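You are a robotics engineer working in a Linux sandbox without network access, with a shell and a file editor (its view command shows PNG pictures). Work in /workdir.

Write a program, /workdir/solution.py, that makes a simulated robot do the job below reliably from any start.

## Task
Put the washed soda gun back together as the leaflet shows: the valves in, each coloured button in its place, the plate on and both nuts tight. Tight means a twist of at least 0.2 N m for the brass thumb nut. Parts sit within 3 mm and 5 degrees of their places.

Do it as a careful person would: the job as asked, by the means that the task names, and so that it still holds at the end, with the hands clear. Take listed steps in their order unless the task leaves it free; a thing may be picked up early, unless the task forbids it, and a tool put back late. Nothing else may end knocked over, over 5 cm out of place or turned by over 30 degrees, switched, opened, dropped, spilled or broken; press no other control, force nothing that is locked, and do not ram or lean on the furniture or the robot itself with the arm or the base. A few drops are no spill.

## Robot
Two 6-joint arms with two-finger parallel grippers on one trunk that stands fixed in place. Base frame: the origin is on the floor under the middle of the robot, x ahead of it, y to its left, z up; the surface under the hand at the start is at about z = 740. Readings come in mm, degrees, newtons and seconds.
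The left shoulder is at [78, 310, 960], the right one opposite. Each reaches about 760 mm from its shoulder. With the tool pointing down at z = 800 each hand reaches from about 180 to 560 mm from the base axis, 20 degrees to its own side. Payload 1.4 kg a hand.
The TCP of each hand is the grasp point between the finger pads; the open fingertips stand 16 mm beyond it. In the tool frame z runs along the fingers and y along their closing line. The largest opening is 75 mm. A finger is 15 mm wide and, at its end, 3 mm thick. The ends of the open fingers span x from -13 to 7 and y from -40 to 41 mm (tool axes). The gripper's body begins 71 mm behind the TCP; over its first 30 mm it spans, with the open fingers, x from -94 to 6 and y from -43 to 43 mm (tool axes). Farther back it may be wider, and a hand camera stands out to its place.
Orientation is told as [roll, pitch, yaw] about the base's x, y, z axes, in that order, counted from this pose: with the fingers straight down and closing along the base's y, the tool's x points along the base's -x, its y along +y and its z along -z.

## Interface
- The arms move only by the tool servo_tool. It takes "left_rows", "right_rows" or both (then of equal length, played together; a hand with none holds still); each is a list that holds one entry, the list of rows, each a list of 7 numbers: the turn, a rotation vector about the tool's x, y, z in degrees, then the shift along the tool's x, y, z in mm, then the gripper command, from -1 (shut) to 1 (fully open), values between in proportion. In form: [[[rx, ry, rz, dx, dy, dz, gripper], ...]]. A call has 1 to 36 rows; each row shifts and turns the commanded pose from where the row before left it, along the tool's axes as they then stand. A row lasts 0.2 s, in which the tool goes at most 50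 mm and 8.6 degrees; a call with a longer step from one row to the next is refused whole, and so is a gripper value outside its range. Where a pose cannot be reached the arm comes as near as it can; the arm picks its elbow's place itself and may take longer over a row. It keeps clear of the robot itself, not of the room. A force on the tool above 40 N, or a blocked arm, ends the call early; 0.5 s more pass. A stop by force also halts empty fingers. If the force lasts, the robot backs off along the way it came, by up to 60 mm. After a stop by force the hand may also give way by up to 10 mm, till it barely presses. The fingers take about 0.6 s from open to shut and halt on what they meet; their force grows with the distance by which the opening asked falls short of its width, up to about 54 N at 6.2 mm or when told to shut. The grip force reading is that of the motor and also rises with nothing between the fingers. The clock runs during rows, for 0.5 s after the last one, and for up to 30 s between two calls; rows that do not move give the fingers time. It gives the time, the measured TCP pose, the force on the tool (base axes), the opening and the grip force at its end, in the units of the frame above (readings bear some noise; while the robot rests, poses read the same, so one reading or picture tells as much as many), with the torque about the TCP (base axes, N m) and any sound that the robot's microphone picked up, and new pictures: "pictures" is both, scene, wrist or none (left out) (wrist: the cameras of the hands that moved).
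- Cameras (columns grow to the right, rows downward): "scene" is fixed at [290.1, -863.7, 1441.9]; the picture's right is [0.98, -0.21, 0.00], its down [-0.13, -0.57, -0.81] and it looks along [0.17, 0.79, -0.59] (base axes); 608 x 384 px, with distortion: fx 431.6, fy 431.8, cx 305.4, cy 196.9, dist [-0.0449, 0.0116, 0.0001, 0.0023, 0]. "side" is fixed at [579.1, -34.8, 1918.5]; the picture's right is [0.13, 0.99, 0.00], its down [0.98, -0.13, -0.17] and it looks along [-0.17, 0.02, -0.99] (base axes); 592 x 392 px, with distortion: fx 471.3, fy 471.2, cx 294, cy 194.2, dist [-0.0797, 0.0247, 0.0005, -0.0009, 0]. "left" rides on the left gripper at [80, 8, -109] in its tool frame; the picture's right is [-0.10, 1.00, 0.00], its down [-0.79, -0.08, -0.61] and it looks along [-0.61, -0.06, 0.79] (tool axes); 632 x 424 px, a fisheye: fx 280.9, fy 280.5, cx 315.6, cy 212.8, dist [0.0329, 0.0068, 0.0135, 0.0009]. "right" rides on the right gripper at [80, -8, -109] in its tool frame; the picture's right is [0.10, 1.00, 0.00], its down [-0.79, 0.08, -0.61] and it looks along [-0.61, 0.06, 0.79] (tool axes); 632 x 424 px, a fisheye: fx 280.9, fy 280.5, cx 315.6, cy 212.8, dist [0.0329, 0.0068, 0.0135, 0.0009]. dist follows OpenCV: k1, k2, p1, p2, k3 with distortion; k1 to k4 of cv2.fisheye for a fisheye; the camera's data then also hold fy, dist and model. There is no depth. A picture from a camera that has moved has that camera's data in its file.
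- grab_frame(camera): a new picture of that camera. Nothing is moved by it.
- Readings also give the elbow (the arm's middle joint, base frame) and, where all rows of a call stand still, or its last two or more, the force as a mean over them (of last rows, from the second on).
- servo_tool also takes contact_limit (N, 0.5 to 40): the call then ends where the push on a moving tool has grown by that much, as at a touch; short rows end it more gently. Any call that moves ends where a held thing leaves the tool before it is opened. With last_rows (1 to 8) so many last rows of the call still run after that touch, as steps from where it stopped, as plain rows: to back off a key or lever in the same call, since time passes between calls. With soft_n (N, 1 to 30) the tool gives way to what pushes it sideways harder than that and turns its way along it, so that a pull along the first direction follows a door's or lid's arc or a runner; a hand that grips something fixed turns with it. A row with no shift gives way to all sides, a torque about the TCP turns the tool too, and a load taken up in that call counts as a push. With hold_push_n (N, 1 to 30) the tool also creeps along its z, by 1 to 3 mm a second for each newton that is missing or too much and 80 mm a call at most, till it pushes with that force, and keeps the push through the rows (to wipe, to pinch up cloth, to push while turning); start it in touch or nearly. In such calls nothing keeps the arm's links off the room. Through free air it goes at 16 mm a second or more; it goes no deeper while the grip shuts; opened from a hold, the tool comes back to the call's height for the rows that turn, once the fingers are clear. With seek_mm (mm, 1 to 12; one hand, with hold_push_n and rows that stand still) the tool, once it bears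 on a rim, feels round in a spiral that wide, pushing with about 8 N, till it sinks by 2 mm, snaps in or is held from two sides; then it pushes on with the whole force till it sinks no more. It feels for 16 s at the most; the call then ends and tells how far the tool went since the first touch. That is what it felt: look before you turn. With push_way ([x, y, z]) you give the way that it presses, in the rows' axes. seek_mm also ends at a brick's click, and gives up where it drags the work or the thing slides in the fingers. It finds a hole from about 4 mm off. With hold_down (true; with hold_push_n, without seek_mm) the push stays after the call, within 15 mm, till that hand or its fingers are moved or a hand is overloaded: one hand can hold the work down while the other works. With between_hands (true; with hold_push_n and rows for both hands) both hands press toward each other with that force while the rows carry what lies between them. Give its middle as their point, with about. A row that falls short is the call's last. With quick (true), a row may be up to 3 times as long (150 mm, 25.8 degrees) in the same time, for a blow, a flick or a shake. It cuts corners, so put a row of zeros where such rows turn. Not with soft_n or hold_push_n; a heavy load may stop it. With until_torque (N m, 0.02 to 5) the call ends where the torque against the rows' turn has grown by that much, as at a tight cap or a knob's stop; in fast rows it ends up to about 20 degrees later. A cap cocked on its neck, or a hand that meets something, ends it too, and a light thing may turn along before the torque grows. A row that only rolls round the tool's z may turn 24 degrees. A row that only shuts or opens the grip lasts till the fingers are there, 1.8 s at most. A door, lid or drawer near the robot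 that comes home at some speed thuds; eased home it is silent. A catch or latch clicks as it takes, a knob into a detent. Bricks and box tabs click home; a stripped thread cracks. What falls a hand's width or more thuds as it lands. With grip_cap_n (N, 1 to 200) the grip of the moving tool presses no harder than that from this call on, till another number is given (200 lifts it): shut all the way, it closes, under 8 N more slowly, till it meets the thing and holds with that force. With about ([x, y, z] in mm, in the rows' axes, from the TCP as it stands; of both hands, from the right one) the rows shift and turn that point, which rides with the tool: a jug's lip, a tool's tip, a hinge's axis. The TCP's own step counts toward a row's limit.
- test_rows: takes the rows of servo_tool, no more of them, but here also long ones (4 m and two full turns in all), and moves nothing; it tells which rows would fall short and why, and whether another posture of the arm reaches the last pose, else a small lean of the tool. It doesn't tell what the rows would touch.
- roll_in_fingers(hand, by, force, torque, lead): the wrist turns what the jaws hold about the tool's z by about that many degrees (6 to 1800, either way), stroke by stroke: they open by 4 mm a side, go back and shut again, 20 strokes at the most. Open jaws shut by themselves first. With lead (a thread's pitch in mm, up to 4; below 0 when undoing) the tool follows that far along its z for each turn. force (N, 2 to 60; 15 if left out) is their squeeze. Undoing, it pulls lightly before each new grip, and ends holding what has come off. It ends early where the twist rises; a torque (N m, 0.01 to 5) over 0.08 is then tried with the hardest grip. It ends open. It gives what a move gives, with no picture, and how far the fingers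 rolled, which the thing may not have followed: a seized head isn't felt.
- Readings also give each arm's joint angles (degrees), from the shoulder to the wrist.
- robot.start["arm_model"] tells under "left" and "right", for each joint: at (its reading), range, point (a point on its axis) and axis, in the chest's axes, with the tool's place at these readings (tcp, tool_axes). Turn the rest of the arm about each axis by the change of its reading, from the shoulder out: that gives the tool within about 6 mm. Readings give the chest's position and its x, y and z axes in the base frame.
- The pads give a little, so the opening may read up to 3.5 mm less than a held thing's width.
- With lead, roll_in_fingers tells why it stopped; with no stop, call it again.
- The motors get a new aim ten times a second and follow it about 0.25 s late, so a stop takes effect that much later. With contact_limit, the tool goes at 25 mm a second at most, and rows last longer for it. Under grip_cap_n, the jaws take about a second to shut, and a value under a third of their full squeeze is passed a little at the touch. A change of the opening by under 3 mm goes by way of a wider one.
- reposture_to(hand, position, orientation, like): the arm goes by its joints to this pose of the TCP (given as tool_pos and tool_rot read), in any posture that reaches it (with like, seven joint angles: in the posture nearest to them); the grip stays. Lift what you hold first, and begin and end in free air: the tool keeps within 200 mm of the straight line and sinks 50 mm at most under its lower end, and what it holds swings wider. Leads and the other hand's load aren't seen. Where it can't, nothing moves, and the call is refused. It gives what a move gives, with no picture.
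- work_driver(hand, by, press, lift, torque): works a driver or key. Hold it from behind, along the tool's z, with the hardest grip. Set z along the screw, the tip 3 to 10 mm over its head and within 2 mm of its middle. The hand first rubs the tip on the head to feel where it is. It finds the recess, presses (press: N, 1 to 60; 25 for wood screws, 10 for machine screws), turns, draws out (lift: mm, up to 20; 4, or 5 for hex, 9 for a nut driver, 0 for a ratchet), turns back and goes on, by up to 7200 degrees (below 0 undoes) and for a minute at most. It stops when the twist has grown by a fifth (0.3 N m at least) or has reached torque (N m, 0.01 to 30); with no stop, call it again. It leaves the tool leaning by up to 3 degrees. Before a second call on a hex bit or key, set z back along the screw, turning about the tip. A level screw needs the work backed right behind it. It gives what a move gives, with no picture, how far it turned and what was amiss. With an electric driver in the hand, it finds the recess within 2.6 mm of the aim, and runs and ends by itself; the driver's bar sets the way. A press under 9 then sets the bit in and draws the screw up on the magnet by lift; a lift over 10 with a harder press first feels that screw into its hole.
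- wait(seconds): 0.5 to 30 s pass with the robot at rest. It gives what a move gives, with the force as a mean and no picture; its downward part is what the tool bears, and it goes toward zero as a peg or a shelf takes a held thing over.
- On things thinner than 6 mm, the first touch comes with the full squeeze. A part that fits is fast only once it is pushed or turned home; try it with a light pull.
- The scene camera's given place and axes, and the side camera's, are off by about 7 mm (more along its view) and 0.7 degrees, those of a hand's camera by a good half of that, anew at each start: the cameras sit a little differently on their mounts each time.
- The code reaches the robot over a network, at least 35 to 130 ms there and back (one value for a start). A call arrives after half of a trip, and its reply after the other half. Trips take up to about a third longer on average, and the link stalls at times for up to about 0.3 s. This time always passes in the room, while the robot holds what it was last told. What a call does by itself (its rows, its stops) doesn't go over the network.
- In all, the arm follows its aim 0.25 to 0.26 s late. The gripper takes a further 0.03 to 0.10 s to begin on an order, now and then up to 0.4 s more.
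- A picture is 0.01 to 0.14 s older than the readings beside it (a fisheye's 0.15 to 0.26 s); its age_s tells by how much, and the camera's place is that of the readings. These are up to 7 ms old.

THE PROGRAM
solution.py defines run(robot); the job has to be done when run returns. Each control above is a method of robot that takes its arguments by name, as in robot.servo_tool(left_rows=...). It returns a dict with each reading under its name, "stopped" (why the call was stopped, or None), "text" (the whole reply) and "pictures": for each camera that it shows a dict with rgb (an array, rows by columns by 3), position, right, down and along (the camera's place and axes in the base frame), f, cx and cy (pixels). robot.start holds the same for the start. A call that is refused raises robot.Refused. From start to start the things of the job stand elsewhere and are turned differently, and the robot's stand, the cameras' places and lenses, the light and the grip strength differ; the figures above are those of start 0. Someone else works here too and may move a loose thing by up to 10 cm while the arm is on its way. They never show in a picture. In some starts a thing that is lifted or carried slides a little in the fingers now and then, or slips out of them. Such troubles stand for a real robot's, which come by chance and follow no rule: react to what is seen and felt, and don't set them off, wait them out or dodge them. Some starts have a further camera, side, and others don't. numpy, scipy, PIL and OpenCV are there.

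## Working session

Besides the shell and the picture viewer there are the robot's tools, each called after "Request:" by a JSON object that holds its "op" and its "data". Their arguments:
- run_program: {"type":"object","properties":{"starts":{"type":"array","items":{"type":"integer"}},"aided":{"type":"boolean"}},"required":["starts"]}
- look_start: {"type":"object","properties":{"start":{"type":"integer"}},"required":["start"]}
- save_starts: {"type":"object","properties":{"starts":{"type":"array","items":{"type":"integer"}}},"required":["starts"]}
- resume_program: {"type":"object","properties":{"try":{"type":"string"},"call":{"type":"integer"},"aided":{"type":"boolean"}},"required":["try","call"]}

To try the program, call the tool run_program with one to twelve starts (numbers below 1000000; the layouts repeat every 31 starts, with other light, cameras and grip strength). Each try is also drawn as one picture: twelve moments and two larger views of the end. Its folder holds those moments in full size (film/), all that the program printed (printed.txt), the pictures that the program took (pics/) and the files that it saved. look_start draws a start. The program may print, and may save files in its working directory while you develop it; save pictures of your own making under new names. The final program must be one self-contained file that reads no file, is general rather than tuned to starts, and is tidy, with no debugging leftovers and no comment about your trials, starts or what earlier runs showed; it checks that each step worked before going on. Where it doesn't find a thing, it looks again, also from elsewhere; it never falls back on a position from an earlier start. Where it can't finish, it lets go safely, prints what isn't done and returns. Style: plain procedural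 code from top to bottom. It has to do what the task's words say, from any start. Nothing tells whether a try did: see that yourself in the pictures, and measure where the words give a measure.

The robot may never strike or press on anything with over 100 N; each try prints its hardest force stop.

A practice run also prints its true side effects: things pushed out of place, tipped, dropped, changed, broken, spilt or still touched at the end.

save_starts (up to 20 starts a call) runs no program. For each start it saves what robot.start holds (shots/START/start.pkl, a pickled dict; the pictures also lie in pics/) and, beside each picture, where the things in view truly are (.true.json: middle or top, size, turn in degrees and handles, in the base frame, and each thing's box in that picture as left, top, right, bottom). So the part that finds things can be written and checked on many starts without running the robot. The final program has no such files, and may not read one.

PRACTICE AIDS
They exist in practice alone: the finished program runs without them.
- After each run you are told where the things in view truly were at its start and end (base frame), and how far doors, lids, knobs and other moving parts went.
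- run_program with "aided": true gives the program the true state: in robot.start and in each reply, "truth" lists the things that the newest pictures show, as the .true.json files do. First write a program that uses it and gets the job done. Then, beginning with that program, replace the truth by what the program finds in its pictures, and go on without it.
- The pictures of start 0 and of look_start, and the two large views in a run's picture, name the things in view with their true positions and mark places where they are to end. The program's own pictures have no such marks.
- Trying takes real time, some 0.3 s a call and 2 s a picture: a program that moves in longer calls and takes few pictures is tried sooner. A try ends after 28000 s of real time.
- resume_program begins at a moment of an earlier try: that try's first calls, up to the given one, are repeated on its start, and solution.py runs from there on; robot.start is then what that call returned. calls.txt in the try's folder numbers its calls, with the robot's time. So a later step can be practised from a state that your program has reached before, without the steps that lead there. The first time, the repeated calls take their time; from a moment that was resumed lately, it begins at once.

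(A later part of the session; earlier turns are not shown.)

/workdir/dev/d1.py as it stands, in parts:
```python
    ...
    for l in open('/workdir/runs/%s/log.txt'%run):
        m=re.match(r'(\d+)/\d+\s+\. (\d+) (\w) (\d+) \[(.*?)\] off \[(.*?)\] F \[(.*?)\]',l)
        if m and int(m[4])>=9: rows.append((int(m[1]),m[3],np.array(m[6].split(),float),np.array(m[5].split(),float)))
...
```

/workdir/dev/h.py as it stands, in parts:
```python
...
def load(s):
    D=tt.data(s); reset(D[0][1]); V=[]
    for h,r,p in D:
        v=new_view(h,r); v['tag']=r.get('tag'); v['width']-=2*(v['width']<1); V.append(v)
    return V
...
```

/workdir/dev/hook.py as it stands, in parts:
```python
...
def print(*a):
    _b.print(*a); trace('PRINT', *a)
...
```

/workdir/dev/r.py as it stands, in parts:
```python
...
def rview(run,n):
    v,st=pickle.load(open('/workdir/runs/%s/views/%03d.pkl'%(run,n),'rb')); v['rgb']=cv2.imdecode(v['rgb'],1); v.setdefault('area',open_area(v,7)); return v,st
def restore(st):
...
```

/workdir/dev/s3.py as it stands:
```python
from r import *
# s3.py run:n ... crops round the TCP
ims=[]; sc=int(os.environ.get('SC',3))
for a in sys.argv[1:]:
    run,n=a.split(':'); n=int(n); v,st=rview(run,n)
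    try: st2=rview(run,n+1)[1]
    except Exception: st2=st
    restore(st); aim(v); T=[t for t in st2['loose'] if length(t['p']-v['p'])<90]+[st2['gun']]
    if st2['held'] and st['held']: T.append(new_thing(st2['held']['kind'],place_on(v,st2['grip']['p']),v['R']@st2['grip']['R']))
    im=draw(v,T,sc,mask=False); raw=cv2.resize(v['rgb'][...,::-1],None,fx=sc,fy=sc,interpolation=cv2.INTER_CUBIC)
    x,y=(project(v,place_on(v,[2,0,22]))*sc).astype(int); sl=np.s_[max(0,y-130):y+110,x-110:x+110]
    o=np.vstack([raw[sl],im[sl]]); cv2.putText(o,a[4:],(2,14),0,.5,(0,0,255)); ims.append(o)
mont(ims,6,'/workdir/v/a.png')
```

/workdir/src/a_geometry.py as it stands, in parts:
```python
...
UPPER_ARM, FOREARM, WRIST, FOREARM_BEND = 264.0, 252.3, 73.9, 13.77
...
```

View /workdir/v/a.png

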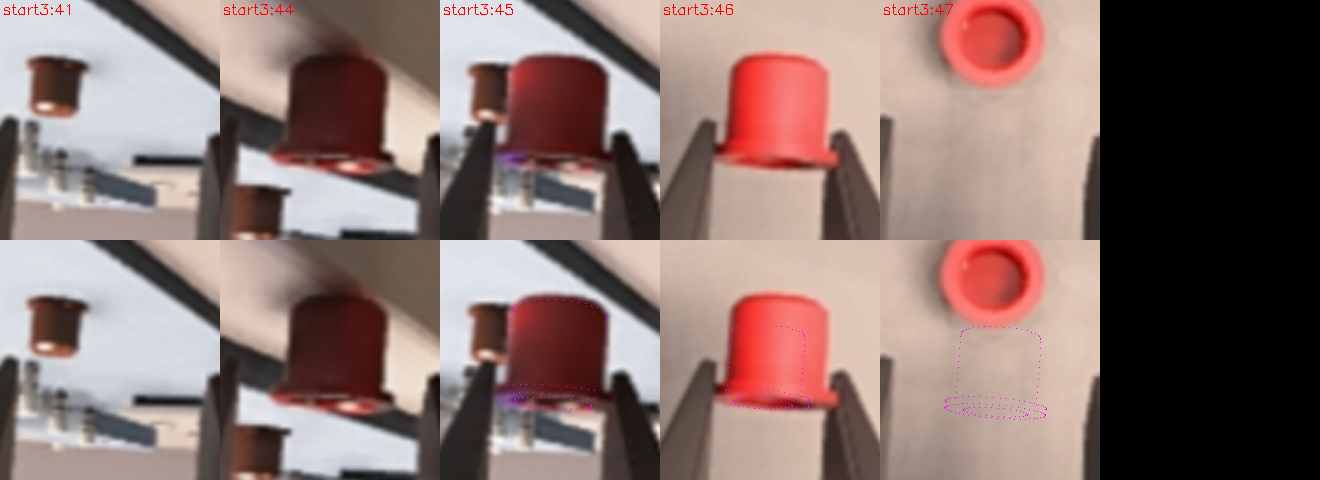

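```bash
cd /workdir; W=220 ./lg 026_start0 488 830 | grep -v "lower miss\|spot\|look round\|held scores\|off seat\| gun \[" | head -64
```

```text
v101 488/85 seated [-0.04 0.04 0.04] 0.68 ('gun va', [416.0, 34.0, 834.0], 'tilt', 0, 'yaw', -13.0) ('soda g', [419.0, 4.0, 805.0], 'tilt', 0, 'yaw', -112.0)
v101 488/85 STEP valve 6
v101 488/87 RELAY valve [571.88 417.1 745.64] 83.49 left 84.85 25.0
v102 495/88 sight valve [572.07 419.87 745.48] moved [0.18 2.76 -0.16] tilt 83.35 0.81 reverse 0.44 ('gun va', [573.0, 410.0, 745.0], 'tilt', 83, 'yaw', -5.0)
v103 503/88 sight valve [572.18 418.37 745.55] moved [0.12 -1.49 0.07] tilt 83.15 0.76 reverse 0.49 ('gun va', [573.0, 410.0, 745.0], 'tilt', 83, 'yaw', -5.0)
v103 503/88 take miss [1.46 -2.89 0.55]
v104 509/88 sight valve [572.04 417.46 745.63] moved [-0.14 -0.91 0.08] tilt 82.8 0.7 reverse 0.51 ('gun va', [573.0, 410.0, 745.0], 'tilt', 83, 'yaw', -5.0)
v104 509/88 take miss [1.27 0.59 1.7]
v105 513/88 held [10.82 -0.05 10.2] axis [-0.94 0. 0.33] moved [0.1 -0.05 0.05] 0 at [569.32 416.85 780.84] ('gun va', [570.0, 409.0, 780.0], 'tilt', 85, 'yaw', -1.0)
v105 513/89 set down 53.8 [380. 320. 755.66] 84.09
v107 524/89 sight valve [380.51 319.25 755.42] moved [0.73 -0.05 -0.24] tilt 83.88 0.84 reverse 0.54 ('gun va', [378.0, 314.0, 755.0], 'tilt', 83, 'yaw', -8.0)
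v107 524/89 RELAY valve [380.51 319.25 755.42] 83.88 left 431.27 -35.0
v108 528/90 sight valve [378.16 318.09 755.14] moved [-2.34 -1.16 -0.28] tilt 83.8 0.83 reverse 0.31 ('gun va', [378.0, 314.0, 755.0], 'tilt', 83, 'yaw', -8.0)
v109 532/90 sight valve [378.82 316.86 754.76] moved [0.66 -1.23 -0.38] tilt 83.08 0.9 reverse 0.34 ('gun va', [378.0, 314.0, 755.0], 'tilt', 83, 'yaw', -8.0)
v109 532/90 take miss [2.73 -0.95 -1.51]
v110 536/90 held [-0.09 -0.81 18.9] axis [-0.47 0. -0.88] moved [-4.62 -0.81 -2.52] 0 at [376.18 321.5 791.66] ('gun va', [378.0, 314.0, 755.0], 'tilt', 83, 'yaw', -7.0)
v110 536/90 set down 4.35 [380. 320. 763.67] 1.84
v112 548/91 sight valve [377.47 312.4 763.54] moved [-1.86 -7.33 -0.01] tilt 0.0 0.2 reverse 0.11 ('gun va', [380.0, 314.0, 756.0], 'tilt', 82, 'yaw', -9.0)
v112 548/91 PRINT valve 6: a valve is not as it was
v115 571/94 board moved [-0.92 1.12 0.02] [0.01 -0. -0.34] 0.53 3
v117 577/96 refind plate [(0.6327612378788455), (0.5938732760931008), (0.3079720158186015)] [355.82 219.05 760.99] 0.6
v121 588/99 FOUND button [425.28 316.89 758.09] tilt 179.82 -1.06 0.72 [-0.53 -0.47 -0.65]
v121 588/110 FOUND valve [380.73 318.71 755.62] tilt 83.91 72.08 0.64 [0.03 0.07 -0.06]
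v121 588/112 gun cost 0.49 barred 0 options 0
v121 588/112 STEP valve 6
v121 588/112 RELAY valve [380.73 318.71 755.62] 83.91 left 72.08 -35.0
v122 609/113 sight valve [379.83 317.24 755.37] moved [-0.9 -1.47 -0.25] tilt 84.49 0.76 reverse 0.28 ('gun va', [380.0, 314.0, 756.0], 'tilt', 82, 'yaw', -9.0)
v123 612/113 sight valve [380.23 316.61 755.07] moved [0.4 -0.64 -0.31] tilt 84.45 0.87 reverse 0.28 ('gun va', [380.0, 314.0, 756.0], 'tilt', 82, 'yaw', -8.0)
v123 612/113 take miss [3.28 -0.62 -1.34]
v124 618/113 sight valve [380.28 316.95 754.65] moved [0.06 0.34 -0.41] tilt 83.61 0.92 reverse 0.32 ('gun va', [380.0, 314.0, 755.0], 'tilt', 83, 'yaw', -9.0)
v124 618/113 take miss [1.72 -0.31 -1.5]
v125 622/114 held [6.1 0.14 22.57] axis [-0.76 -0. -0.65] moved [1.47 0.14 0.83] 0 at [377.24 314.5 793.01] ('gun va', [377.0, 312.0, 794.0], 'tilt', 85, 'yaw', -11.0)
v125 622/114 set down 2.73 [360. 360. 763.63] 0.52
v127 638/114 sight valve [359.06 359.68 763.42] moved [-1.92 1.36 -0.17] tilt 0.0 1.02 reverse 0.34 ('gun va', [358.0, 355.0, 763.0], 'tilt', 0, 'yaw', -64.0)
v127 638/115 FIT valve_6 [359.06 359.68 763.42] left 11.23 10.0
v128 641/115 sight valve [357.69 359.44 763.43] moved [-1.38 -0.24 0.01] tilt 0.01 0.85 reverse 0.4 ('gun va', [358.0, 355.0, 763.0], 'tilt', 0, 'yaw', -64.0)
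v129 645/115 sight valve [358.28 359.29 763.39] moved [0.6 -0.16 -0.05] tilt 0.02 0.91 reverse 0.33 ('gun va', [358.0, 355.0, 763.0], 'tilt', 0, 'yaw', -64.0)
v129 645/115 take miss [1.37 0.06 0.76]
v130 648/116 held [1.91 -0.33 22.49] axis [-0.17 -0. -0.99] moved [-0.21 -0.33 -0.11] 0 at [356.82 358.86 802.05] ('gun va', [356.0, 355.0, 802.0], 'tilt', 1, 'yaw', -64.0)
v131 652/116 held [2.2 -0.36 22.68] axis [-0.16 -0. -0.99] moved [0.28 -0.03 0.19] 0 at [407.53 9.57 886.83] ('gun va', [403.0, 5.0, 886.0], 'tilt', 1, 'yaw', -116.0)
v132 656/116 held [2.28 -0.3 22.72] axis [-0.16 -0. -0.99] moved [0.08 0.05 0.04] 0 at [409.98 12. 859.94] ('gun va', [407.0, 9.0, 859.0], 'tilt', 1, 'yaw', -116.0)
v132 659/116 put 0 arm miss [-0.23 0.65 -1.23]
v133 660/116 held [2.24 -0.27 22.71] axis [-0.16 -0. -0.99] moved [-0.04 0.03 -0.01] 0 at [408.32 10.78 845.37] ('gun va', [405.0, 8.0, 844.0], 'tilt', 1, 'yaw', -116.0)
v134 663/117 held [2.08 -0.31 22.64] axis [-0.16 -0. -0.99] moved [-0.16 -0.04 -0.07] 0 at [408.68 10.64 835.87] ('gun va', [405.0, 8.0, 835.0], 'tilt', 0, 'yaw', -116.0)
v134 663/117 home 3 aside 0.52 high -0.48 along -0.16
v135 666/117 seated [0.06 -0.02 -0.39] 0.49 ('gun va', [405.0, 8.0, 834.0], 'tilt', 0, 'yaw', -116.0) ('soda g', [419.0, 4.0, 805.0], 'tilt', 0, 'yaw', -112.0)
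v135 666/117 STEP blue button
v135 666/118 RELAY button [425.28 316.89 758.09] 179.82 left -1.06 -10.0
v136 671/119 sight button [422.39 319.19 758.14] moved [-2.89 2.3 0.05] tilt 179.82 0.76 reverse 0.62 ('blue g', [424.0, 314.0, 758.0], 'tilt', 180, 'yaw', 165.0)
v137 675/119 sight button [423.57 317.43 758.19] moved [1.18 -1.76 0.04] tilt 179.82 0.64 reverse 0.39 ('blue g', [424.0, 314.0, 758.0], 'tilt', 180, 'yaw', 165.0)
v137 675/119 take miss [5.71 -2.42 1.35]
v138 681/119 sight button [423.71 317.88 758.26] moved [0.14 0.45 0.07] tilt 179.82 0.64 reverse 0.38 ('blue g', [424.0, 314.0, 758.0], 'tilt', 180, 'yaw', 165.0)
v138 681/119 take miss [4.54 -0.08 0.92]
v139 684/119 sight button [423.44 317.85 758.27] moved [-0.27 -0.03 0.01] tilt 179.81 0.65 reverse 0.33 ('blue g', [424.0, 314.0, 758.0], 'tilt', 180, 'yaw', 165.0)
v139 684/119 take miss [4.75 0.19 2.92]
v140 688/120 sight button [423.46 317.55 758.35] moved [0.01 -0.29 0.08] tilt 179.81 0.66 reverse 0.37 ('blue g', [424.0, 314.0, 758.0], 'tilt', 180, 'yaw', 165.0)
v140 688/120 take miss [2.8 -0.73 0.61]
v141 692/120 held [-3.25 0.01 17.48] axis [-0.19 -0. 0.98] moved [-0.11 0.01 -0.1] 0 at [421.62 316.7 796.81] ('blue g', [422.0, 312.0, 797.0], 'tilt', 178, 'yaw', 164.0)
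v141 692/120 set down 54.99 [500. -200. 761.01] 119.15
v143 704/120 sight button [502.12 -200.57 760.78] moved [-0.4 1.02 1.34] tilt 98.14 0.81 reverse 0.61 ('blue g', [496.0, -197.0, 759.0], 'tilt', 95, 'yaw', 18.0)
v143 704/121 RELAY button [502.12 -200.57 760.78] 98.14 right -80.89 -40.0
v144 715/122 sight button [503.66 -190.32 760.85] moved [1.54 10.25 0.07] tilt 97.95 0.35 reverse 0.4 ('blue g', [496.0, -197.0, 759.0], 'tilt', 95, 'yaw', 18.0)
v144 715/122 PRINT blue button: a button is not as it was
v147 735/125 board moved [-1.46 1.82 0.02] [-0.01 -0. -0.35] 0.59 3
```

```bash
cd /workdir; W=200 ./lg 026_start0 144 176 | grep "set down\|sight"; W=200 ./lg 026_start0 532 549 XXX | grep " \. "; cd dev; rm -f ../v/a.png; python s3.py 026_start0:{107,108,109,110,111,112}
```

```text
v28 144/56 sight valve [457.22 -217.92 763.26] moved [-2.12 1.03 -0.03] tilt 0.0 0.82 reverse 0.23 ('gun va', [447.0, -222.0, 763.0], 'tilt', 0, 'yaw', 148.0)
v29 153/58 sight button [405.47 69.65 758.57] moved [1.01 1.06 0.07] tilt 0.01 0.74 reverse 0.33 ('blue g', [401.0, 66.0, 758.0], 'tilt', 0, 'yaw', 94.0)
v30 156/58 sight button [406.89 68.7 758.71] moved [1.41 -0.96 0.14] tilt 0.01 0.6 reverse 0.28 ('blue g', [401.0, 66.0, 758.0], 'tilt', 0, 'yaw', 94.0)
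v31 160/58 sight button [406.98 68.45 758.82] moved [0.1 -0.25 0.11] tilt 0.02 0.63 reverse 0.26 ('blue g', [401.0, 66.0, 758.0], 'tilt', 0, 'yaw', 94.0)
v32 164/59 set down 0.87 [400. 360. 758.8] 1.48
v34 176/59 sight button [396.54 359.57 758.48] moved [-2.03 0.15 -0.06] tilt 0.01 0.78 reverse 0.34 ('blue g', [396.0, 355.0, 758.0], 'tilt', 0, 'yaw', 92.0)
v 532/90 . 221 l 2 [379.8 334.6 769.4] off [-0.1 0.3 0.4] F [1.7, 1.1, -0.1] Mz -0.04 w 29.2 
v109 533/90 . 222 l 1 [380.4 333. 770.1] off [-2.5 -0.4 1.2] F [1.1, 1.2, -0.1] Mz -0.01 w 29.2 
v109 534/90 . 223 l 2 [380.6 332.9 769.9] off [-2.3 -0.5 0.9] F [1.6, 0.4, -0.1] Mz 0.0 w 14.1 
v109 536/90 . 224 l 6 [378.8 331.9 807.3] off [-3. -1.6 -3.3] F [1.1, 0.6, -1.1] Mz -0.01 w 14.1 
v110 541/90 . 225 l 18 [369.3 320.9 828.7] off [-1.2 0.1 3.7] F [-0.3, -0.3, 2.2] Mz 0.0 w 14.1 
v111 543/91 . 226 l 9 [369.6 320.3 785.8] off [-0.4 0.6 3.4] F [1.7, 0.3, -0.1] Mz 0.0 w 14.1 
v111 546/91 . 227 l 9 [370.5 320.5 776.6] off [0.1 0.6 4.8] F [0.3, -0.5, 0.9] Mz 0.04 w 14.1 
v111 546/91 . 228 l 2 [370.2 319.8 776.6] off [-0.3 -0.7 -0.] F [-0.1, -0.3, -0.3] Mz -0.01 w 25.9 
v111 548/91 . 229 l 6 [369.6 318.5 815.7] off [-5.5 -1.7 -2.9] F [0.2, 0.4, -1.6] Mz 0.02 w 25.9 
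```

View /workdir/v/a.png

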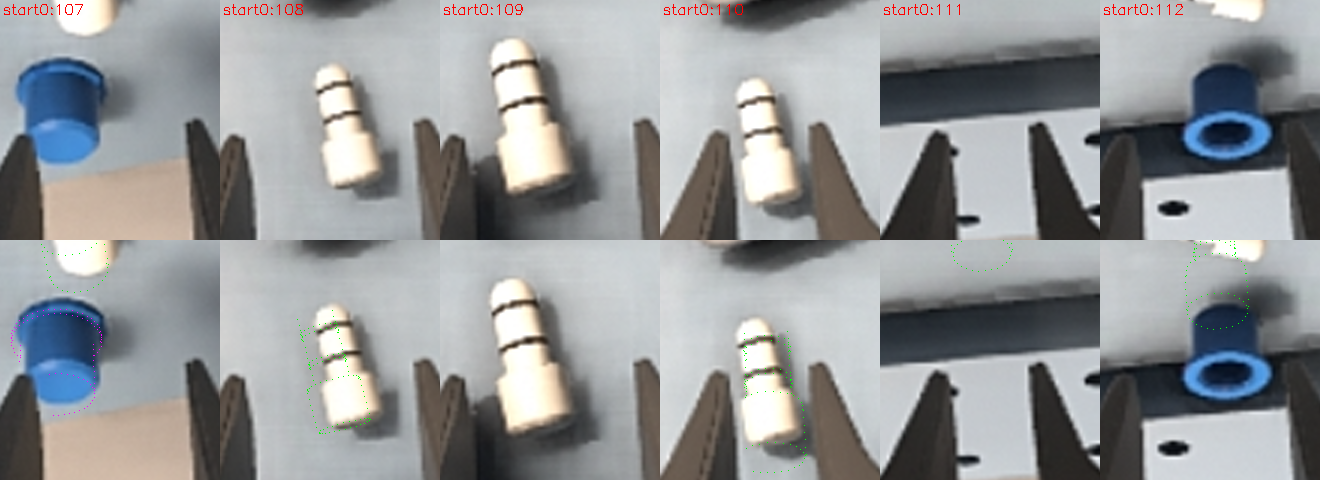

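```bash
cd /workdir; for s in 7 9 19 24 30 6; do echo == $s; grep "PRINT\|STEP\|RELAY\|drag\|board moved\|gun guess" runs/026_start$s/log.txt | sed 's/  */ /g; s/\[ /[/g; s/np.float64//g' | awk '/STEP/{printf "%s:%s%s ", $1, $3, $4; f=1; next} {if(f) print ""; f=0; print}' | cut -c1-170 | head -32; done
```

```text
== 7
203/142 drag 3.46 0 [-154.55 -41.41 0. ] to [433.41 6.5 838. ] 10.63 blockers 1
203/144 RELAY valve [383.11 57.89 763.46] 0.01 right 50.27 15.0
282/146 dragged [-152.76 -32.94 0. ] of [-154.55 -41.41 0. ]
289/146 gun guess [442.39 11.42 837.34] 9.33 ('soda g', [455.0, 23.0, 805.0], 'tilt', 0, 'yaw', 15.0)
330/150 board moved [-50.83 -0.77 0.05] [-0.05 -0.08 -2.17] 0.34 8
330/153:valve1 365/155:valve2 403/158:valve3 430/160:valve4 459/161:valve5 489/164:valve6 529/166:bluebutton 568/168:brownbutton 595/171:yellowbutton 
595/171 PRINT yellow button: the button is not in sight
613/174 board moved [3.96 0.56 0.01] [0. -0. 0.12] 0.35 3
916/323:yellowbutton 959/325:greenbutton 1040/328:redbutton 1089/331:orangebutton 1174/335:plate 
1366/351 PRINT plate: the plate does not go on
1401/355 board moved [3.06 -0.49 0.01] [0.01 -0. 0.07] 0.51 3
1412/357:plate 
1634/379 PRINT plate: the plate does not go on
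1668/382 board moved [3.23 -0.66 0.02] [0.01 -0. 0.11] 0.52 3
1679/384:plate 
1912/404 PRINT plate: the plate does not go on
1926/405 PRINT while clearing the hands: the plate is not where it was
1931/405 PRINT not done: plate, nut 1, tightening nut 1, nut 2, tightening nut 2
== 9
252/127 drag 13.32 1 [-115. -199.19 0. ] to [441.44 -27.04 838. ] -113.32 blockers 3
252/128 RELAY button [441.04 -82.25 758.42] 0.0 left -44.75 25.0
323/129 PRINT valve 1: the fingers did not shut on the thing as they should
336/132 board moved [1.96 -0.62 0. ] [0.01 -0. 0.38] 0.5 3
377/166 drag 8.51 1 [-86.6 50. 0. ] to [474.87 133.9 838. ] -155.15 blockers 2
377/168 RELAY valve [348.7 112.06 763.44] 0.01 right 56.13 20.0
425/171 RELAY button [422.55 60.37 758.47] 0.0 right 17.03 30.0
430/171 PRINT valve 1: a button is not as it was
447/173 board moved [0.54 0.55 0.01] [0. -0. -0.17] 0.48 3
491/198 drag 15.02 1 [-86.6 50. 0. ] to [474.03 131.58 838. ] -155.03 blockers 0
530/198 dragged [-101.41 54.37 0. ] of [-86.6 50. 0. ]
537/199 gun guess [463.01 129.77 836.28] -161.27 ('soda g', [436.0, 123.0, 804.0], 'tilt', 1, 'yaw', -160.0)
546/201 board moved [1.28 -0.84 -0.01] [-0.01 -0. 0.28] 0.61 3
546/204:valve1 592/207:valve2 
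597/208 PRINT valve 2: a valve is not as it was
609/210 board moved [0.29 -0.43 0. ] [-0. 0. -0.1] 0.59 3
639/219:valve2 
666/220 PRINT valve 2: a valve is not as it was
678/223 board moved [1.33 -0.76 -0. ] [0. 0. 0.22] 0.57 3
702/238 drag 5.61 0 [20.71 -77.27 0. ] to [476.2 81.8 838. ] 177.96 blockers 1
702/239 RELAY nut [573.03 44.39 751.01] 179.82 right 20.42 45.0
767/242 dragged [3.92 -105.38 0. ] of [20.71 -77.27 0. ]
774/242 gun guess [459.02 61.04 837.32] 169.2 ('soda g', [434.0, 64.0, 804.0], 'tilt', 1, 'yaw', 170.0)
794/246 board moved [1. -2.4 0.01] [0. 0. 0.17] 0.52 3
794/249 drag 4.22 0 [10. 17.32 0. ] to [468.72 73.19 838. ] 175.75 blockers 0
808/249 dragged [10.34 34.57 0. ] of [10. 17.32 0. ]
814/250 gun guess [468.7 83.92 837.18] 179.03 ('soda g', [444.0, 81.0, 804.0], 'tilt', 1, 'yaw', -180.0)
824/253 board moved [0.48 -0.73 -0.01] [-0.01 -0. 0.04] 0.6 3
824/256:valve2 
990/262 PRINT valve 2: the valve does not go on
1005/263 PRINT not done: valve 2, valve 3, valve 4, valve 5, valve 6, blue button, brown button, yellow button, green button, red button, orange button, plate, nut 1, tig
== 19
89/34 drag 22.09 0 [-56.57 56.57 0. ] to [527.23 75.85 838. ] -14.43 blockers 2
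89/35 RELAY valve [502.65 114.62 763.41] 0.0 right 22.45 40.0
150/40 RELAY valve [429.46 24.6 763.45] 0.01 left -40.53 25.0
197/42 dragged [-46.26 65.31 0. ] of [-56.57 56.57 0. ]
204/43 gun guess [537.77 83.95 835.61] -16.83 ('soda g', [571.0, 51.0, 804.0], 'tilt', 1, 'yaw', -33.0)
224/44 board moved [-0.55 -0.4 0. ] [0.01 0. 0.11] 0.52 3
224/46 drag 23.45 1 [-62.12 -231.82 0. ] to [519.09 -137.24 838. ] -91.53 blockers 2
224/47 RELAY button [623.79 -91.06 748.31] 0.0 right 20.48 35.0
238/47 PRINT valve 1: a button is not as it was
255/50 board moved [0.04 2.28 0.01] [-0. -0. -0.24] 0.32 3
352/103 drag 26.6 1 [10. 17.32 0. ] to [537.66 76.97 838. ] -23.88 blockers 0
385/103 PRINT valve 1: stopped in row 14 (left hand): the arm was blocked; the commanded pose is now the measured one
408/106 board moved [-0.2 -0.92 0.01] [0. 0. 0.18] 0.52 3
444/117 drag 7.62 0 [-59.53 -222.16 0. ] to [472.93 -85.53 838. ] 35.21 blockers 3
444/118 RELAY button [388.93 -105.58 758.48] 0.0 right 395.01 15.0
492/121 RELAY button [414.87 -171.5 758.49] 0.0 right 377.47 15.0
525/123 RELAY button [623.08 -54.33 748.41] 0.0 right 25.4 40.0
560/124 PRINT valve 1: the fingers did not shut on the thing as they should
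567/124 PRINT not done: valve 1, valve 2, valve 3, valve 4, valve 5, valve 6, blue button, brown button, yellow button, green button, red button, orange button, plate, nu
== 24
94/65 drag 4.24 0 [-150. 0. 0.] to [432.73 4.09 838. ] -1.32 blockers 2
94/68 RELAY valve [339.3 54.56 763.48] 0.01 left 319.04 15.0
146/71 RELAY nut [414.5 31.6 760.94] 0.0 right 46.95 20.0
198/73 dragged [-171.71 -26.25 0. ] of [-150. 0. 0.]
205/73 gun guess [411.22 -15.75 836.27] 3.58 ('soda g', [453.0, -11.0, 805.0], 'tilt', 0, 'yaw', 8.0)
223/75 board moved [-16.88 6.57 -0.01] [-0.01 0.01 -2.43] 0.54 3
223/77:valve1 256/78:valve2 282/81:valve3 310/83:valve4 351/85:valve5 388/87:valve6 426/89:bluebutton 457/91:brownbutton 
457/92 PRINT brown button: a button is out of reach
474/94 board moved [-0.47 2.43 -0. ] [-0.01 0. -0.32] 0.63 3
604/160:brownbutton 649/162:yellowbutton 
649/163 RELAY button [465.78 -287.07 749.31] 94.48 right -89.71 -40.0
658/164 PRINT yellow button: a button is not as it was
685/168 board moved [-0.22 0.39 -0.01] [-0.02 0. -0.11] 0.42 3
700/176:yellowbutton 
700/177 RELAY button [464.93 -288.2 749.3 ] 94.8 right -89.4 -40.0
734/178 PRINT yellow button: a button is not as it was
761/182 board moved [-1. 0.43 -0.01] [-0.01 0.01 -0.27] 0.58 3
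776/189:yellowbutton 
776/189 RELAY button [465.13 -288.18 749.36] 94.87 right -88.98 -40.0
959/195 PRINT yellow button: the button does not go on
973/195 PRINT not done: yellow button, green button, red button, orange button, plate, nut 1, tightening nut 1, nut 2, tightening nut 2
== 30
90/33 drag 10.05 1 [-125.57 -33.65 0. ] to [484.11 -56.93 838. ] -175.46 blockers 4
90/36 RELAY valve [416.36 14.03 763.44] 0.0 left 333.49 15.0
136/40 RELAY button [393.14 -42.05 758.45] 0.0 right 31.76 15.0
169/43 RELAY button [317.74 -131.86 748.52] 0.0 right 5.86 10.0
219/45 RELAY button [330.51 -85.69 758.53] 0.01 right 402.63 15.0
265/47 dragged [-129.62 -32.77 0. ] of [-125.57 -33.65 0. ]
272/47 gun guess [484.89 -56.04 835.88] -175.62 ('soda g', [447.0, -67.0, 805.0], 'tilt', 0, 'yaw', 171.0)
307/51 board moved [-62.37 -5.03 0.05] [-0.01 -0.06 -5.9 ] 0.54 8
307/54 drag 2.48 1 [-49.5 49.5 0. ] to [429.95 -36.16 838. ] 156.58 blockers 0
327/55 dragged [-58.84 44.86 0. ] of [-49.5 49.5 0. ]
328/55 PRINT valve 1: stopped in row 3 (right hand): the held thing left the tool; the commanded pose is now the measured one
344/57 board moved [1.74 0.85 0.01] [-0. 0. -0.03] 0.57 3
396/74:valve1 454/77:valve2 486/79:valve3 
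496/81 PRINT valve 3: a valve is not as it was
512/83 board moved [1.38 0.28 0.01] [-0. -0.01 -0.3 ] 0.58 3
537/89:valve3 
545/90 PRINT valve 3: a valve is not as it was
562/94 board moved [1.83 0.13 0.01] [-0. -0.01 -0.12] 0.61 3
592/108:valve3 
613/110 PRINT valve 3: a valve is not as it was
620/110 PRINT not done: valve 3, valve 4, valve 5, valve 6, blue button, brown button, yellow button, green button, red button, orange button, plate, nut 1, tightening nu
== 6
95/33 drag 12.62 1 [-173.87 46.59 0. ] to [436.97 21.48 838. ] 170.78 blockers 1
95/35 RELAY nut [382.38 -68.29 760.87] 0.01 left 315.08 20.0
171/37 dragged [-158.64 49.96 0. ] of [-173.87 46.59 0. ]
178/37 gun guess [456.99 16.52 836.82] 172.16 ('soda g', [435.0, 9.0, 805.0], 'tilt', 0, 'yaw', 167.0)
216/42 board moved [-122.13 4.5 0.04] [-0. -0.09 -5.27] 0.42 8
216/45 drag 1.74 0 [-30. -51.96 0. ] to [431.59 -30.62 838. ] 150.21 blockers 0
233/45 dragged [-26.53 -64.11 0. ] of [-30. -51.96 0. ]
239/45 gun guess [436.84 -39.26 840.99] 147.65 ('soda g', [421.0, -28.0, 805.0], 'tilt', 0, 'yaw', 147.0)
254/47 board moved [0.9 1.26 0.01] [0. -0. -0.24] 0.57 3
254/50:valve1 292/51:valve2 322/53:valve3 365/56:valve4 392/58:valve5 432/60:valve6 
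435/60 PRINT valve 6: a valve is not as it was
458/63 board moved [0.07 -0.33 0.01] [-0. 0. -0.46] 0.56 3
468/66:valve6 
481/67 PRINT valve 6: stopped in row 9 (left hand): the force on the tool passed its limit at 40 N (the readings are from after the stop); the commanded pose is now the m
503/69 board moved [-0.97 -0.28 -0. ] [-0.01 0.01 -0.42] 0.59 3
513/73:valve6 
520/73 PRINT valve 6: a valve is not as it was
525/73 PRINT not done: valve 6, blue button, brown button, yellow button, green button, red button, orange button, plate, nut 1, tightening nut 1, nut 2, tightening nut 2
```

```bash
cd /workdir; W=220 ./lg 026_start6 432 436 XXX | tail -5; W=220 ./lg 026_start6 468 482 XXX | tail -9;  W=220 ./lg 026_start6 513 521 XXX | tail -4; echo; W=220 ./lg 026_start30 486 497 XXX | tail -5; W=220 ./lg 026_start30 537 546 XXX | tail -5;  W=220 ./lg 026_start30 592 614 XXX | tail -9; echo;  W=220 ./lg 026_start19 352 386 XXX | tail -8
```

```text
v91 432/60 STEP valve 6
v91 432/60 FIT valve_6 [669.87 264.22 753.48] left -0.86 30.0
v91 435/60 . 176 l 14 [667.9 266.4 823.2] off [2.4 2.1 6.2] F [-7.2, 0.3, -0.6] Mz 0.04 w 23.6 
v92 435/60 sight valve [661.72 261.42 753.47] moved [-8.15 -2.8 -0.01] tilt 0.01 0.03 reverse 0.03 ('gun va', [683.0, 254.0, 753.0], 'tilt', 0, 'yaw', -90.0)
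v92 435/60 PRINT valve 6: a valve is not as it was
v99 468/66 FIT valve_6 [667.79 265.26 753.43] left -6.96 30.0
v99 473/67 . 187 l 8 [661.4 269.4 813.7] off [-2.1 3.6 -3.4] F [2.4, 0.9, 0.0] Mz -0.05 w 24.1 
v100 473/67 sight valve [675.28 263.1 753.36] moved [7.5 -2.16 -0.08] tilt 0.01 0.99 reverse 0.27 ('gun va', [683.0, 254.0, 753.0], 'tilt', 0, 'yaw', -90.0)
v100 476/67 . 188 l 9 [646.1 266.1 764.8] off [-23.4 5.9 -4.1] F [-5.0, 0.1, 5.0] Mz 0.05 w 24.1 
v100 476/67 lower miss [24.85 -2.43 12.18] had [1.17 -0.53 0.2]
v100 478/67 . 189 l 10 [663.3 263.2 759.8] off [-7.7 3.9 -10.4] F [6.1, -0.7, -0.8] Mz 0.02 w 24.2 
v100 478/67 lower miss [7.63 0.46 17.12] had [2.57 -1.38 1.6]
v100 481/67 . 190 l 9 [662.7 264.4 764.6] off [-9.1 4.9 -7.] F [-9.1, 0.6, 4.0] Mz 0.02 w 23.8 stopped in row 9 (left hand): the force on the tool passed its limit at 40 N (the readings are from after the stop); the comm
v100 481/67 PRINT valve 6: stopped in row 9 (left hand): the force on the tool passed its limit at 40 N (the readings are from after the stop); the commanded pose is now the measured one
v107 513/73 FIT valve_6 [667.78 263.4 753.43] left -5.19 30.0
v107 520/73 . 201 l 13 [667.2 264.7 825.5] off [3.7 0.9 8.4] F [-8.2, 0.7, -0.3] Mz -0.03 w 24.2 ('stops so far', '1, the hardest at 40 N')
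v108 520/73 sight valve [682.57 266.13 753.45] moved [14.79 2.73 0.02] tilt 0.01 0.07 reverse 0.13 ('gun va', [683.0, 254.0, 753.0], 'tilt', 0, 'yaw', -90.0)
v108 520/73 PRINT valve 6: a valve is not as it was

v93 486/80 FIT valve_3 [403.42 67.6 763.47] right 69.18 10.0
v93 490/80 . 188 l 17 [308.8 392.3 1016.5] off [3.9 3.2 -2.8] F [-0.2, -0.7, -0.3] Mz 0.02 w 22.1 
v93 496/80 . 189 r 22 [401.8 65.4 834.5] off [-1.5 -1.8 7.6] F [-2.9, -2.2, 0.6] Mz 0.01 w 24.0 
v94 496/81 sight valve [388.42 52.6 763.47] moved [-15. -15. 0.] tilt 0.01 0.0 reverse 0.0 ('gun va', [397.0, 70.0, 763.0], 'tilt', 0, 'yaw', 136.0)
v94 496/81 PRINT valve 3: a valve is not as it was
v103 537/89 STEP valve 3
v103 537/90 FIT valve_3 [404.49 73.33 763.49] right 61.94 15.0
v103 545/90 . 202 r 15 [405.2 69.7 833.8] off [1.3 -2.5 6.7] F [0.2, -0.1, 0.8] Mz -0.02 w 24.1 
v104 545/90 sight valve [389.49 58.33 763.49] moved [-15. -15. 0.] tilt 0.0 0.0 reverse 0.0 ('gun va', [397.0, 70.0, 763.0], 'tilt', 0, 'yaw', 136.0)
v104 545/90 PRINT valve 3: a valve is not as it was
v113 592/105 spot True [385. -47. 768.] 1 valve [373. -36. 762.] 121 0.05
v113 592/106 FOUND valve [405.77 74.52 763.5] tilt 0.0 -67.82 0.47 [0.06 -0.04 -0.07]
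v113 592/108 gun cost 0.86 barred 0 options 0
v113 592/108 STEP valve 3
v113 592/109 FIT valve_3 [405.77 74.52 763.5] right 62.18 15.0
v113 608/109 . 216 l 17 [308.4 390.9 1016.3] off [3.5 1.7 -3.1] F [1.7, 0.7, 1.4] Mz 0.05 w 8.6 
v113 613/109 . 217 r 22 [402.8 69.6 831.2] off [-2.4 -3.7 4.] F [-0.4, -0.1, -0.1] Mz -0.01 w 24.0 
v114 613/110 sight valve [390.77 59.52 763.5] moved [-15. -15. 0.] tilt 0.0 0.0 reverse 0.0 ('gun va', [397.0, 70.0, 763.0], 'tilt', 0, 'yaw', 136.0)
v114 613/110 PRINT valve 3: a valve is not as it was

v57 377/103 . 100 l 10 [573.9 39.5 859.] off [-0.5 2.2 4.4] F [-2.0, 0.8, 0.5] Mz 0.04 w 22.4 
v57 377/103 lower miss [2.31 0.11 2.84] had [1.3 -0.51 0.73]
v57 380/103 . 101 l 10 [576.6 38.8 862.4] off [1.4 1.5 6.7] F [0.8, -0.3, 0.9] Mz 0.02 w 22.4 
v57 380/103 lower miss [-0.4 0.81 -0.5] had [2.11 -0.47 1.73]
v57 381/103 . 102 l 2 [576.4 38.2 862.4] off [1.2 0.9 6.8] F [-2.3, 3.0, 2.2] Mz -0.02 w 5.3 
v57 385/103 . 103 l 14 [589.3 62.8 863.3] off [-55.7 -0.2 -103.6] F [4.0, -1.2, -3.0] Mz -0.06 w 5.3 stopped in row 14 (left hand): the arm was blocked; the commanded pose is now the measured one ('stops so far', 1)
v57 385/103 PRINT valve 1: stopped in row 14 (left hand): the arm was blocked; the commanded pose is now the measured one
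v57 386/103 . 104 l 2 [589.5 62.6 862.9] off [0.2 -0.2 -0.3] F [2.1, -1.2, -0.3] Mz 0.01 w 17.0 ('stops so far', 1)
```

```bash
cd /workdir/dev; cat > d8.py <<'E'
from r import *
import re
rows=[]
for run in glob.glob('/workdir/runs/02[56]_*'):
    last=None
    for l in open(run+'/log.txt'):
        m=re.match(r'(\d+)/\d+\s+view (\d+)',l)
        if m:
            v,st=pickle.load(open(run+'/views/%03d.pkl'%int(m[2]),'rb')); c=st['command'][v['hand']]; q=v['joints']
            def span(j): return UPPER_ARM+FOREARM-np.sqrt(UPPER_ARM**2+FOREARM**2+2*UPPER_ARM*FOREARM*np.cos(np.radians(j[2]-FOREARM_BEND)))
            if last and last[0]>=6 and not st['held']: rows.append((span(c),c[2],*(q-c),*last[1],run[-12:],m[2]))
        m=re.match(r'(\d+)/\d+\s+\. (\d+) (\w) (\d+) \[(.*?)\] off \[(.*?)\] F \[(.*?)\]',l)
        last=m and (int(m[4]),np.array(m[6].split(),float)) or last
rows.sort()
np.set_printoptions(precision=1)
for r in rows[:70:2]: print(np.array(r[:2]),np.array(r[2:8]),np.array(r[8:11]),r[11:])
E
python d8.py; python - <<'E'
import pickle
s=pickle.load(open('/workdir/shots/0/start.pkl','rb')); print(s['arm_model']['left'])
E
```

```text
[ 1.7 22.9] [ 0.   2.2 -4.4  2.2 -0.1 -0.1] [ 0.8  0.8 -0.3] ('s/025_start2', '94')
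[ 3.4 26.8] [-0.2  1.9 -4.5  2.5  0.2 -0.4] [-0.7 -2.4  3.5] ('s/025_start9', '99')
[ 5.9 31.1] [ 0.5 -1.1  3.  -1.7 -0.6  0.3] [-2.1  3.6 -3.4] ('s/026_start6', '100')
[ 6.  31.2] [-0.2  0.9  2.2 -1.2 -0.  -0.5] [ -5.3   3.1 -18. ] ('/026_start12', '181')
[ 8.  33.9] [-0.2 -0.5 -0.2  0.2 -0.   0.2] [ 0.  -1.9  6.8] ('s/026_start3', '90')
[ 8.5 34.6] [ 0.  -0.9  0.3 -0.2  0.2 -0.2] [1.6 0.8 7.2] ('/026_start10', '86')
[ 8.8 35. ] [ 0.2 -0.1 -1.8  1.1  0.3 -0. ] [ 0.9  3.5 11. ] ('s/025_start2', '17')
[ 9.3 35.5] [-0.   0.1 -1.1  0.2  0.  -0. ] [2.3 1.7 3.8] ('s/025_start6', '117')
[ 9.4 35.7] [-0.  -0.8  0.6 -0.3  0.  -0. ] [-0.  -0.   3.8] ('/025_start11', '40')
[ 9.8 36.2] [ 0.  -0.8  0.6 -0.4 -0.1  0. ] [ 0.2 -0.2  3.8] ('s/025_start1', '62')
[ 9.9 36.2] [ 0.2 -1.3  1.1 -0.6 -0.1  0.1] [0.2 1.5 6.7] ('/026_start24', '63')
[10.  36.4] [-0.1 -1.4  2.7 -1.9 -0.3  0.4] [-1.2 -1.  -0.2] ('/026_start10', '195')
[10.2 36.6] [ 0.1 -1.2 -0.1 -0.5  0.4  0.6] [ 4.4  0.3 14.3] ('/026_start19', '66')
[10.5 36.9] [-0.2 -0.7  2.2 -0.5 -0.7 -0.1] [-6.  -0.7 -4.3] ('/026_start12', '221')
[11.1 37.6] [ 0.2 -0.4  0.3 -0.7 -0.4  0.4] [1.1 1.9 1.6] ('/026_start25', '193')
[11.5 38. ] [ 0.2  0.9 -1.   0.5  0.5 -0.4] [ 0.8  2.7 -4.4] ('s/025_start2', '23')
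[11.5 38. ] [-0.2 -1.4  2.5 -1.9  0.6 -0.2] [-0.2 -0.3  2.4] ('/026_start19', '55')
[11.5 38. ] [ 0.4 -0.5 -0.2 -0.3 -0.  -0.2] [3.8 2.9 6.7] ('s/025_start6', '87')
[12.  38.5] [ 0.  -0.7  0.5 -0.3 -0.4  0.5] [-0.6 -0.4  3.7] ('s/025_start6', '249')
[12.  38.6] [ 0.  -1.   1.2 -0.7  0.1  0.1] [0.5 0.5 4.1] ('s/026_start7', '95')
[12.3 38.8] [-0.1 -0.9  0.4  0.2 -0.2  0.2] [-0.4 -1.6  5.7] ('/026_start10', '22')
[12.5 39.1] [-0.2  1.2  0.7 -0.8  0.1 -0. ] [ -3.7   1.1 -16.2] ('s/026_start0', '143')
[12.8 39.3] [-0.  -0.4 -0.1  0.  -0.   0.1] [ 0.2 -0.7  4. ] ('/025_start11', '48')
[12.9 39.4] [-0.  -0.5 -0.1  0.3  0.5  0.1] [-0.4  1.3  4.7] ('/026_start30', '103')
[12.9 39.5] [ 0.1 -2.1  2.8 -1.3 -0.1  0.5] [-1.8  1.1  6.1] ('/026_start10', '142')
[13.5 40. ] [ 0.1 -1.1  1.3 -0.3 -0.2  0.3] [-1.5 -1.5  3.9] ('/025_start15', '61')
[13.7 40.3] [ 0.1 -1.   0.3 -0.3 -0.2  0.1] [ 1.7 -0.6  8. ] ('s/025_start6', '19')
[13.8 40.3] [ 0.  -1.   0.9 -0.2 -0.3  0.4] [-1.3 -1.5  4.6] ('s/026_start9', '117')
[14.  40.5] [-0.  -1.5  1.5 -0.8 -0.6  0.5] [ 1.  -1.7  5.9] ('s/026_start9', '103')
[14.1 40.6] [-0.1 -2.   2.3 -0.9  0.5  0.2] [-1.5 -1.2  6.3] ('/026_start30', '110')
[14.2 40.7] [-0.2 -1.3  1.6 -0.5 -0.3 -0.2] [ 2.1 -3.6  3.8] ('s/025_start1', '90')
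[14.4 40.9] [-0.1  0.  -0.   0.1 -0.1  0. ] [ 0.5 -0.8  0.1] ('s/026_start7', '178')
[14.6 41.1] [-0.  -0.8  0.6  0.4 -0.4  0.4] [-1.8 -2.2  3.5] ('s/025_start2', '16')
[14.6 41.1] [ 0.2 -1.5  1.8 -0.7 -0.8  0.4] [-1.  -2.3  4. ] ('/026_start23', '170')
[14.8 41.3] [-0.2  0.3 -2.6  1.1  0.1  0.2] [ 5.5 -1.9 10.1] ('s/025_start6', '235')
{'at': [-28.64, 5.39, 0.0, 92.6, 81.73, 90.62, -28.45], 'range': [[-148.0, 173.0], [-88.0, 118.0], [0.0, 0.0], [2.0, 175.0], [-88.0, 88.0], [2.0, 178.0], [-118.0, 118.0]], 'point': [[60.0, 300.0, -40.9], [77.6, 309.6, 0.0], [77.6, 309.6, 0.0], [99.3, 321.4, 262.8], [319.6, 441.7, 288.2], [354.6, 460.9, 214.4], [319.9, 442.4, 178.9]], 'axis': [[0.0, 0.0, -1.0], [-0.4793, 0.8777, 0.0], [0.0, 0.0, 0.0], [-0.4793, 0.8777, 0.0], [-0.4793, 0.8777, 0.0], [0.8776, 0.4793, 0.005], [0.0008, -0.012, 0.9999]], 'slides': [False, False, False, False, False, False, False], 'tcp': [275.8, 443.8, 48.0], 'tool_axes': [[-1.0, -0.0033, 0.0008], [-0.0033, 0.9999, 0.012], [-0.0008, 0.012, -0.9999]]}
```

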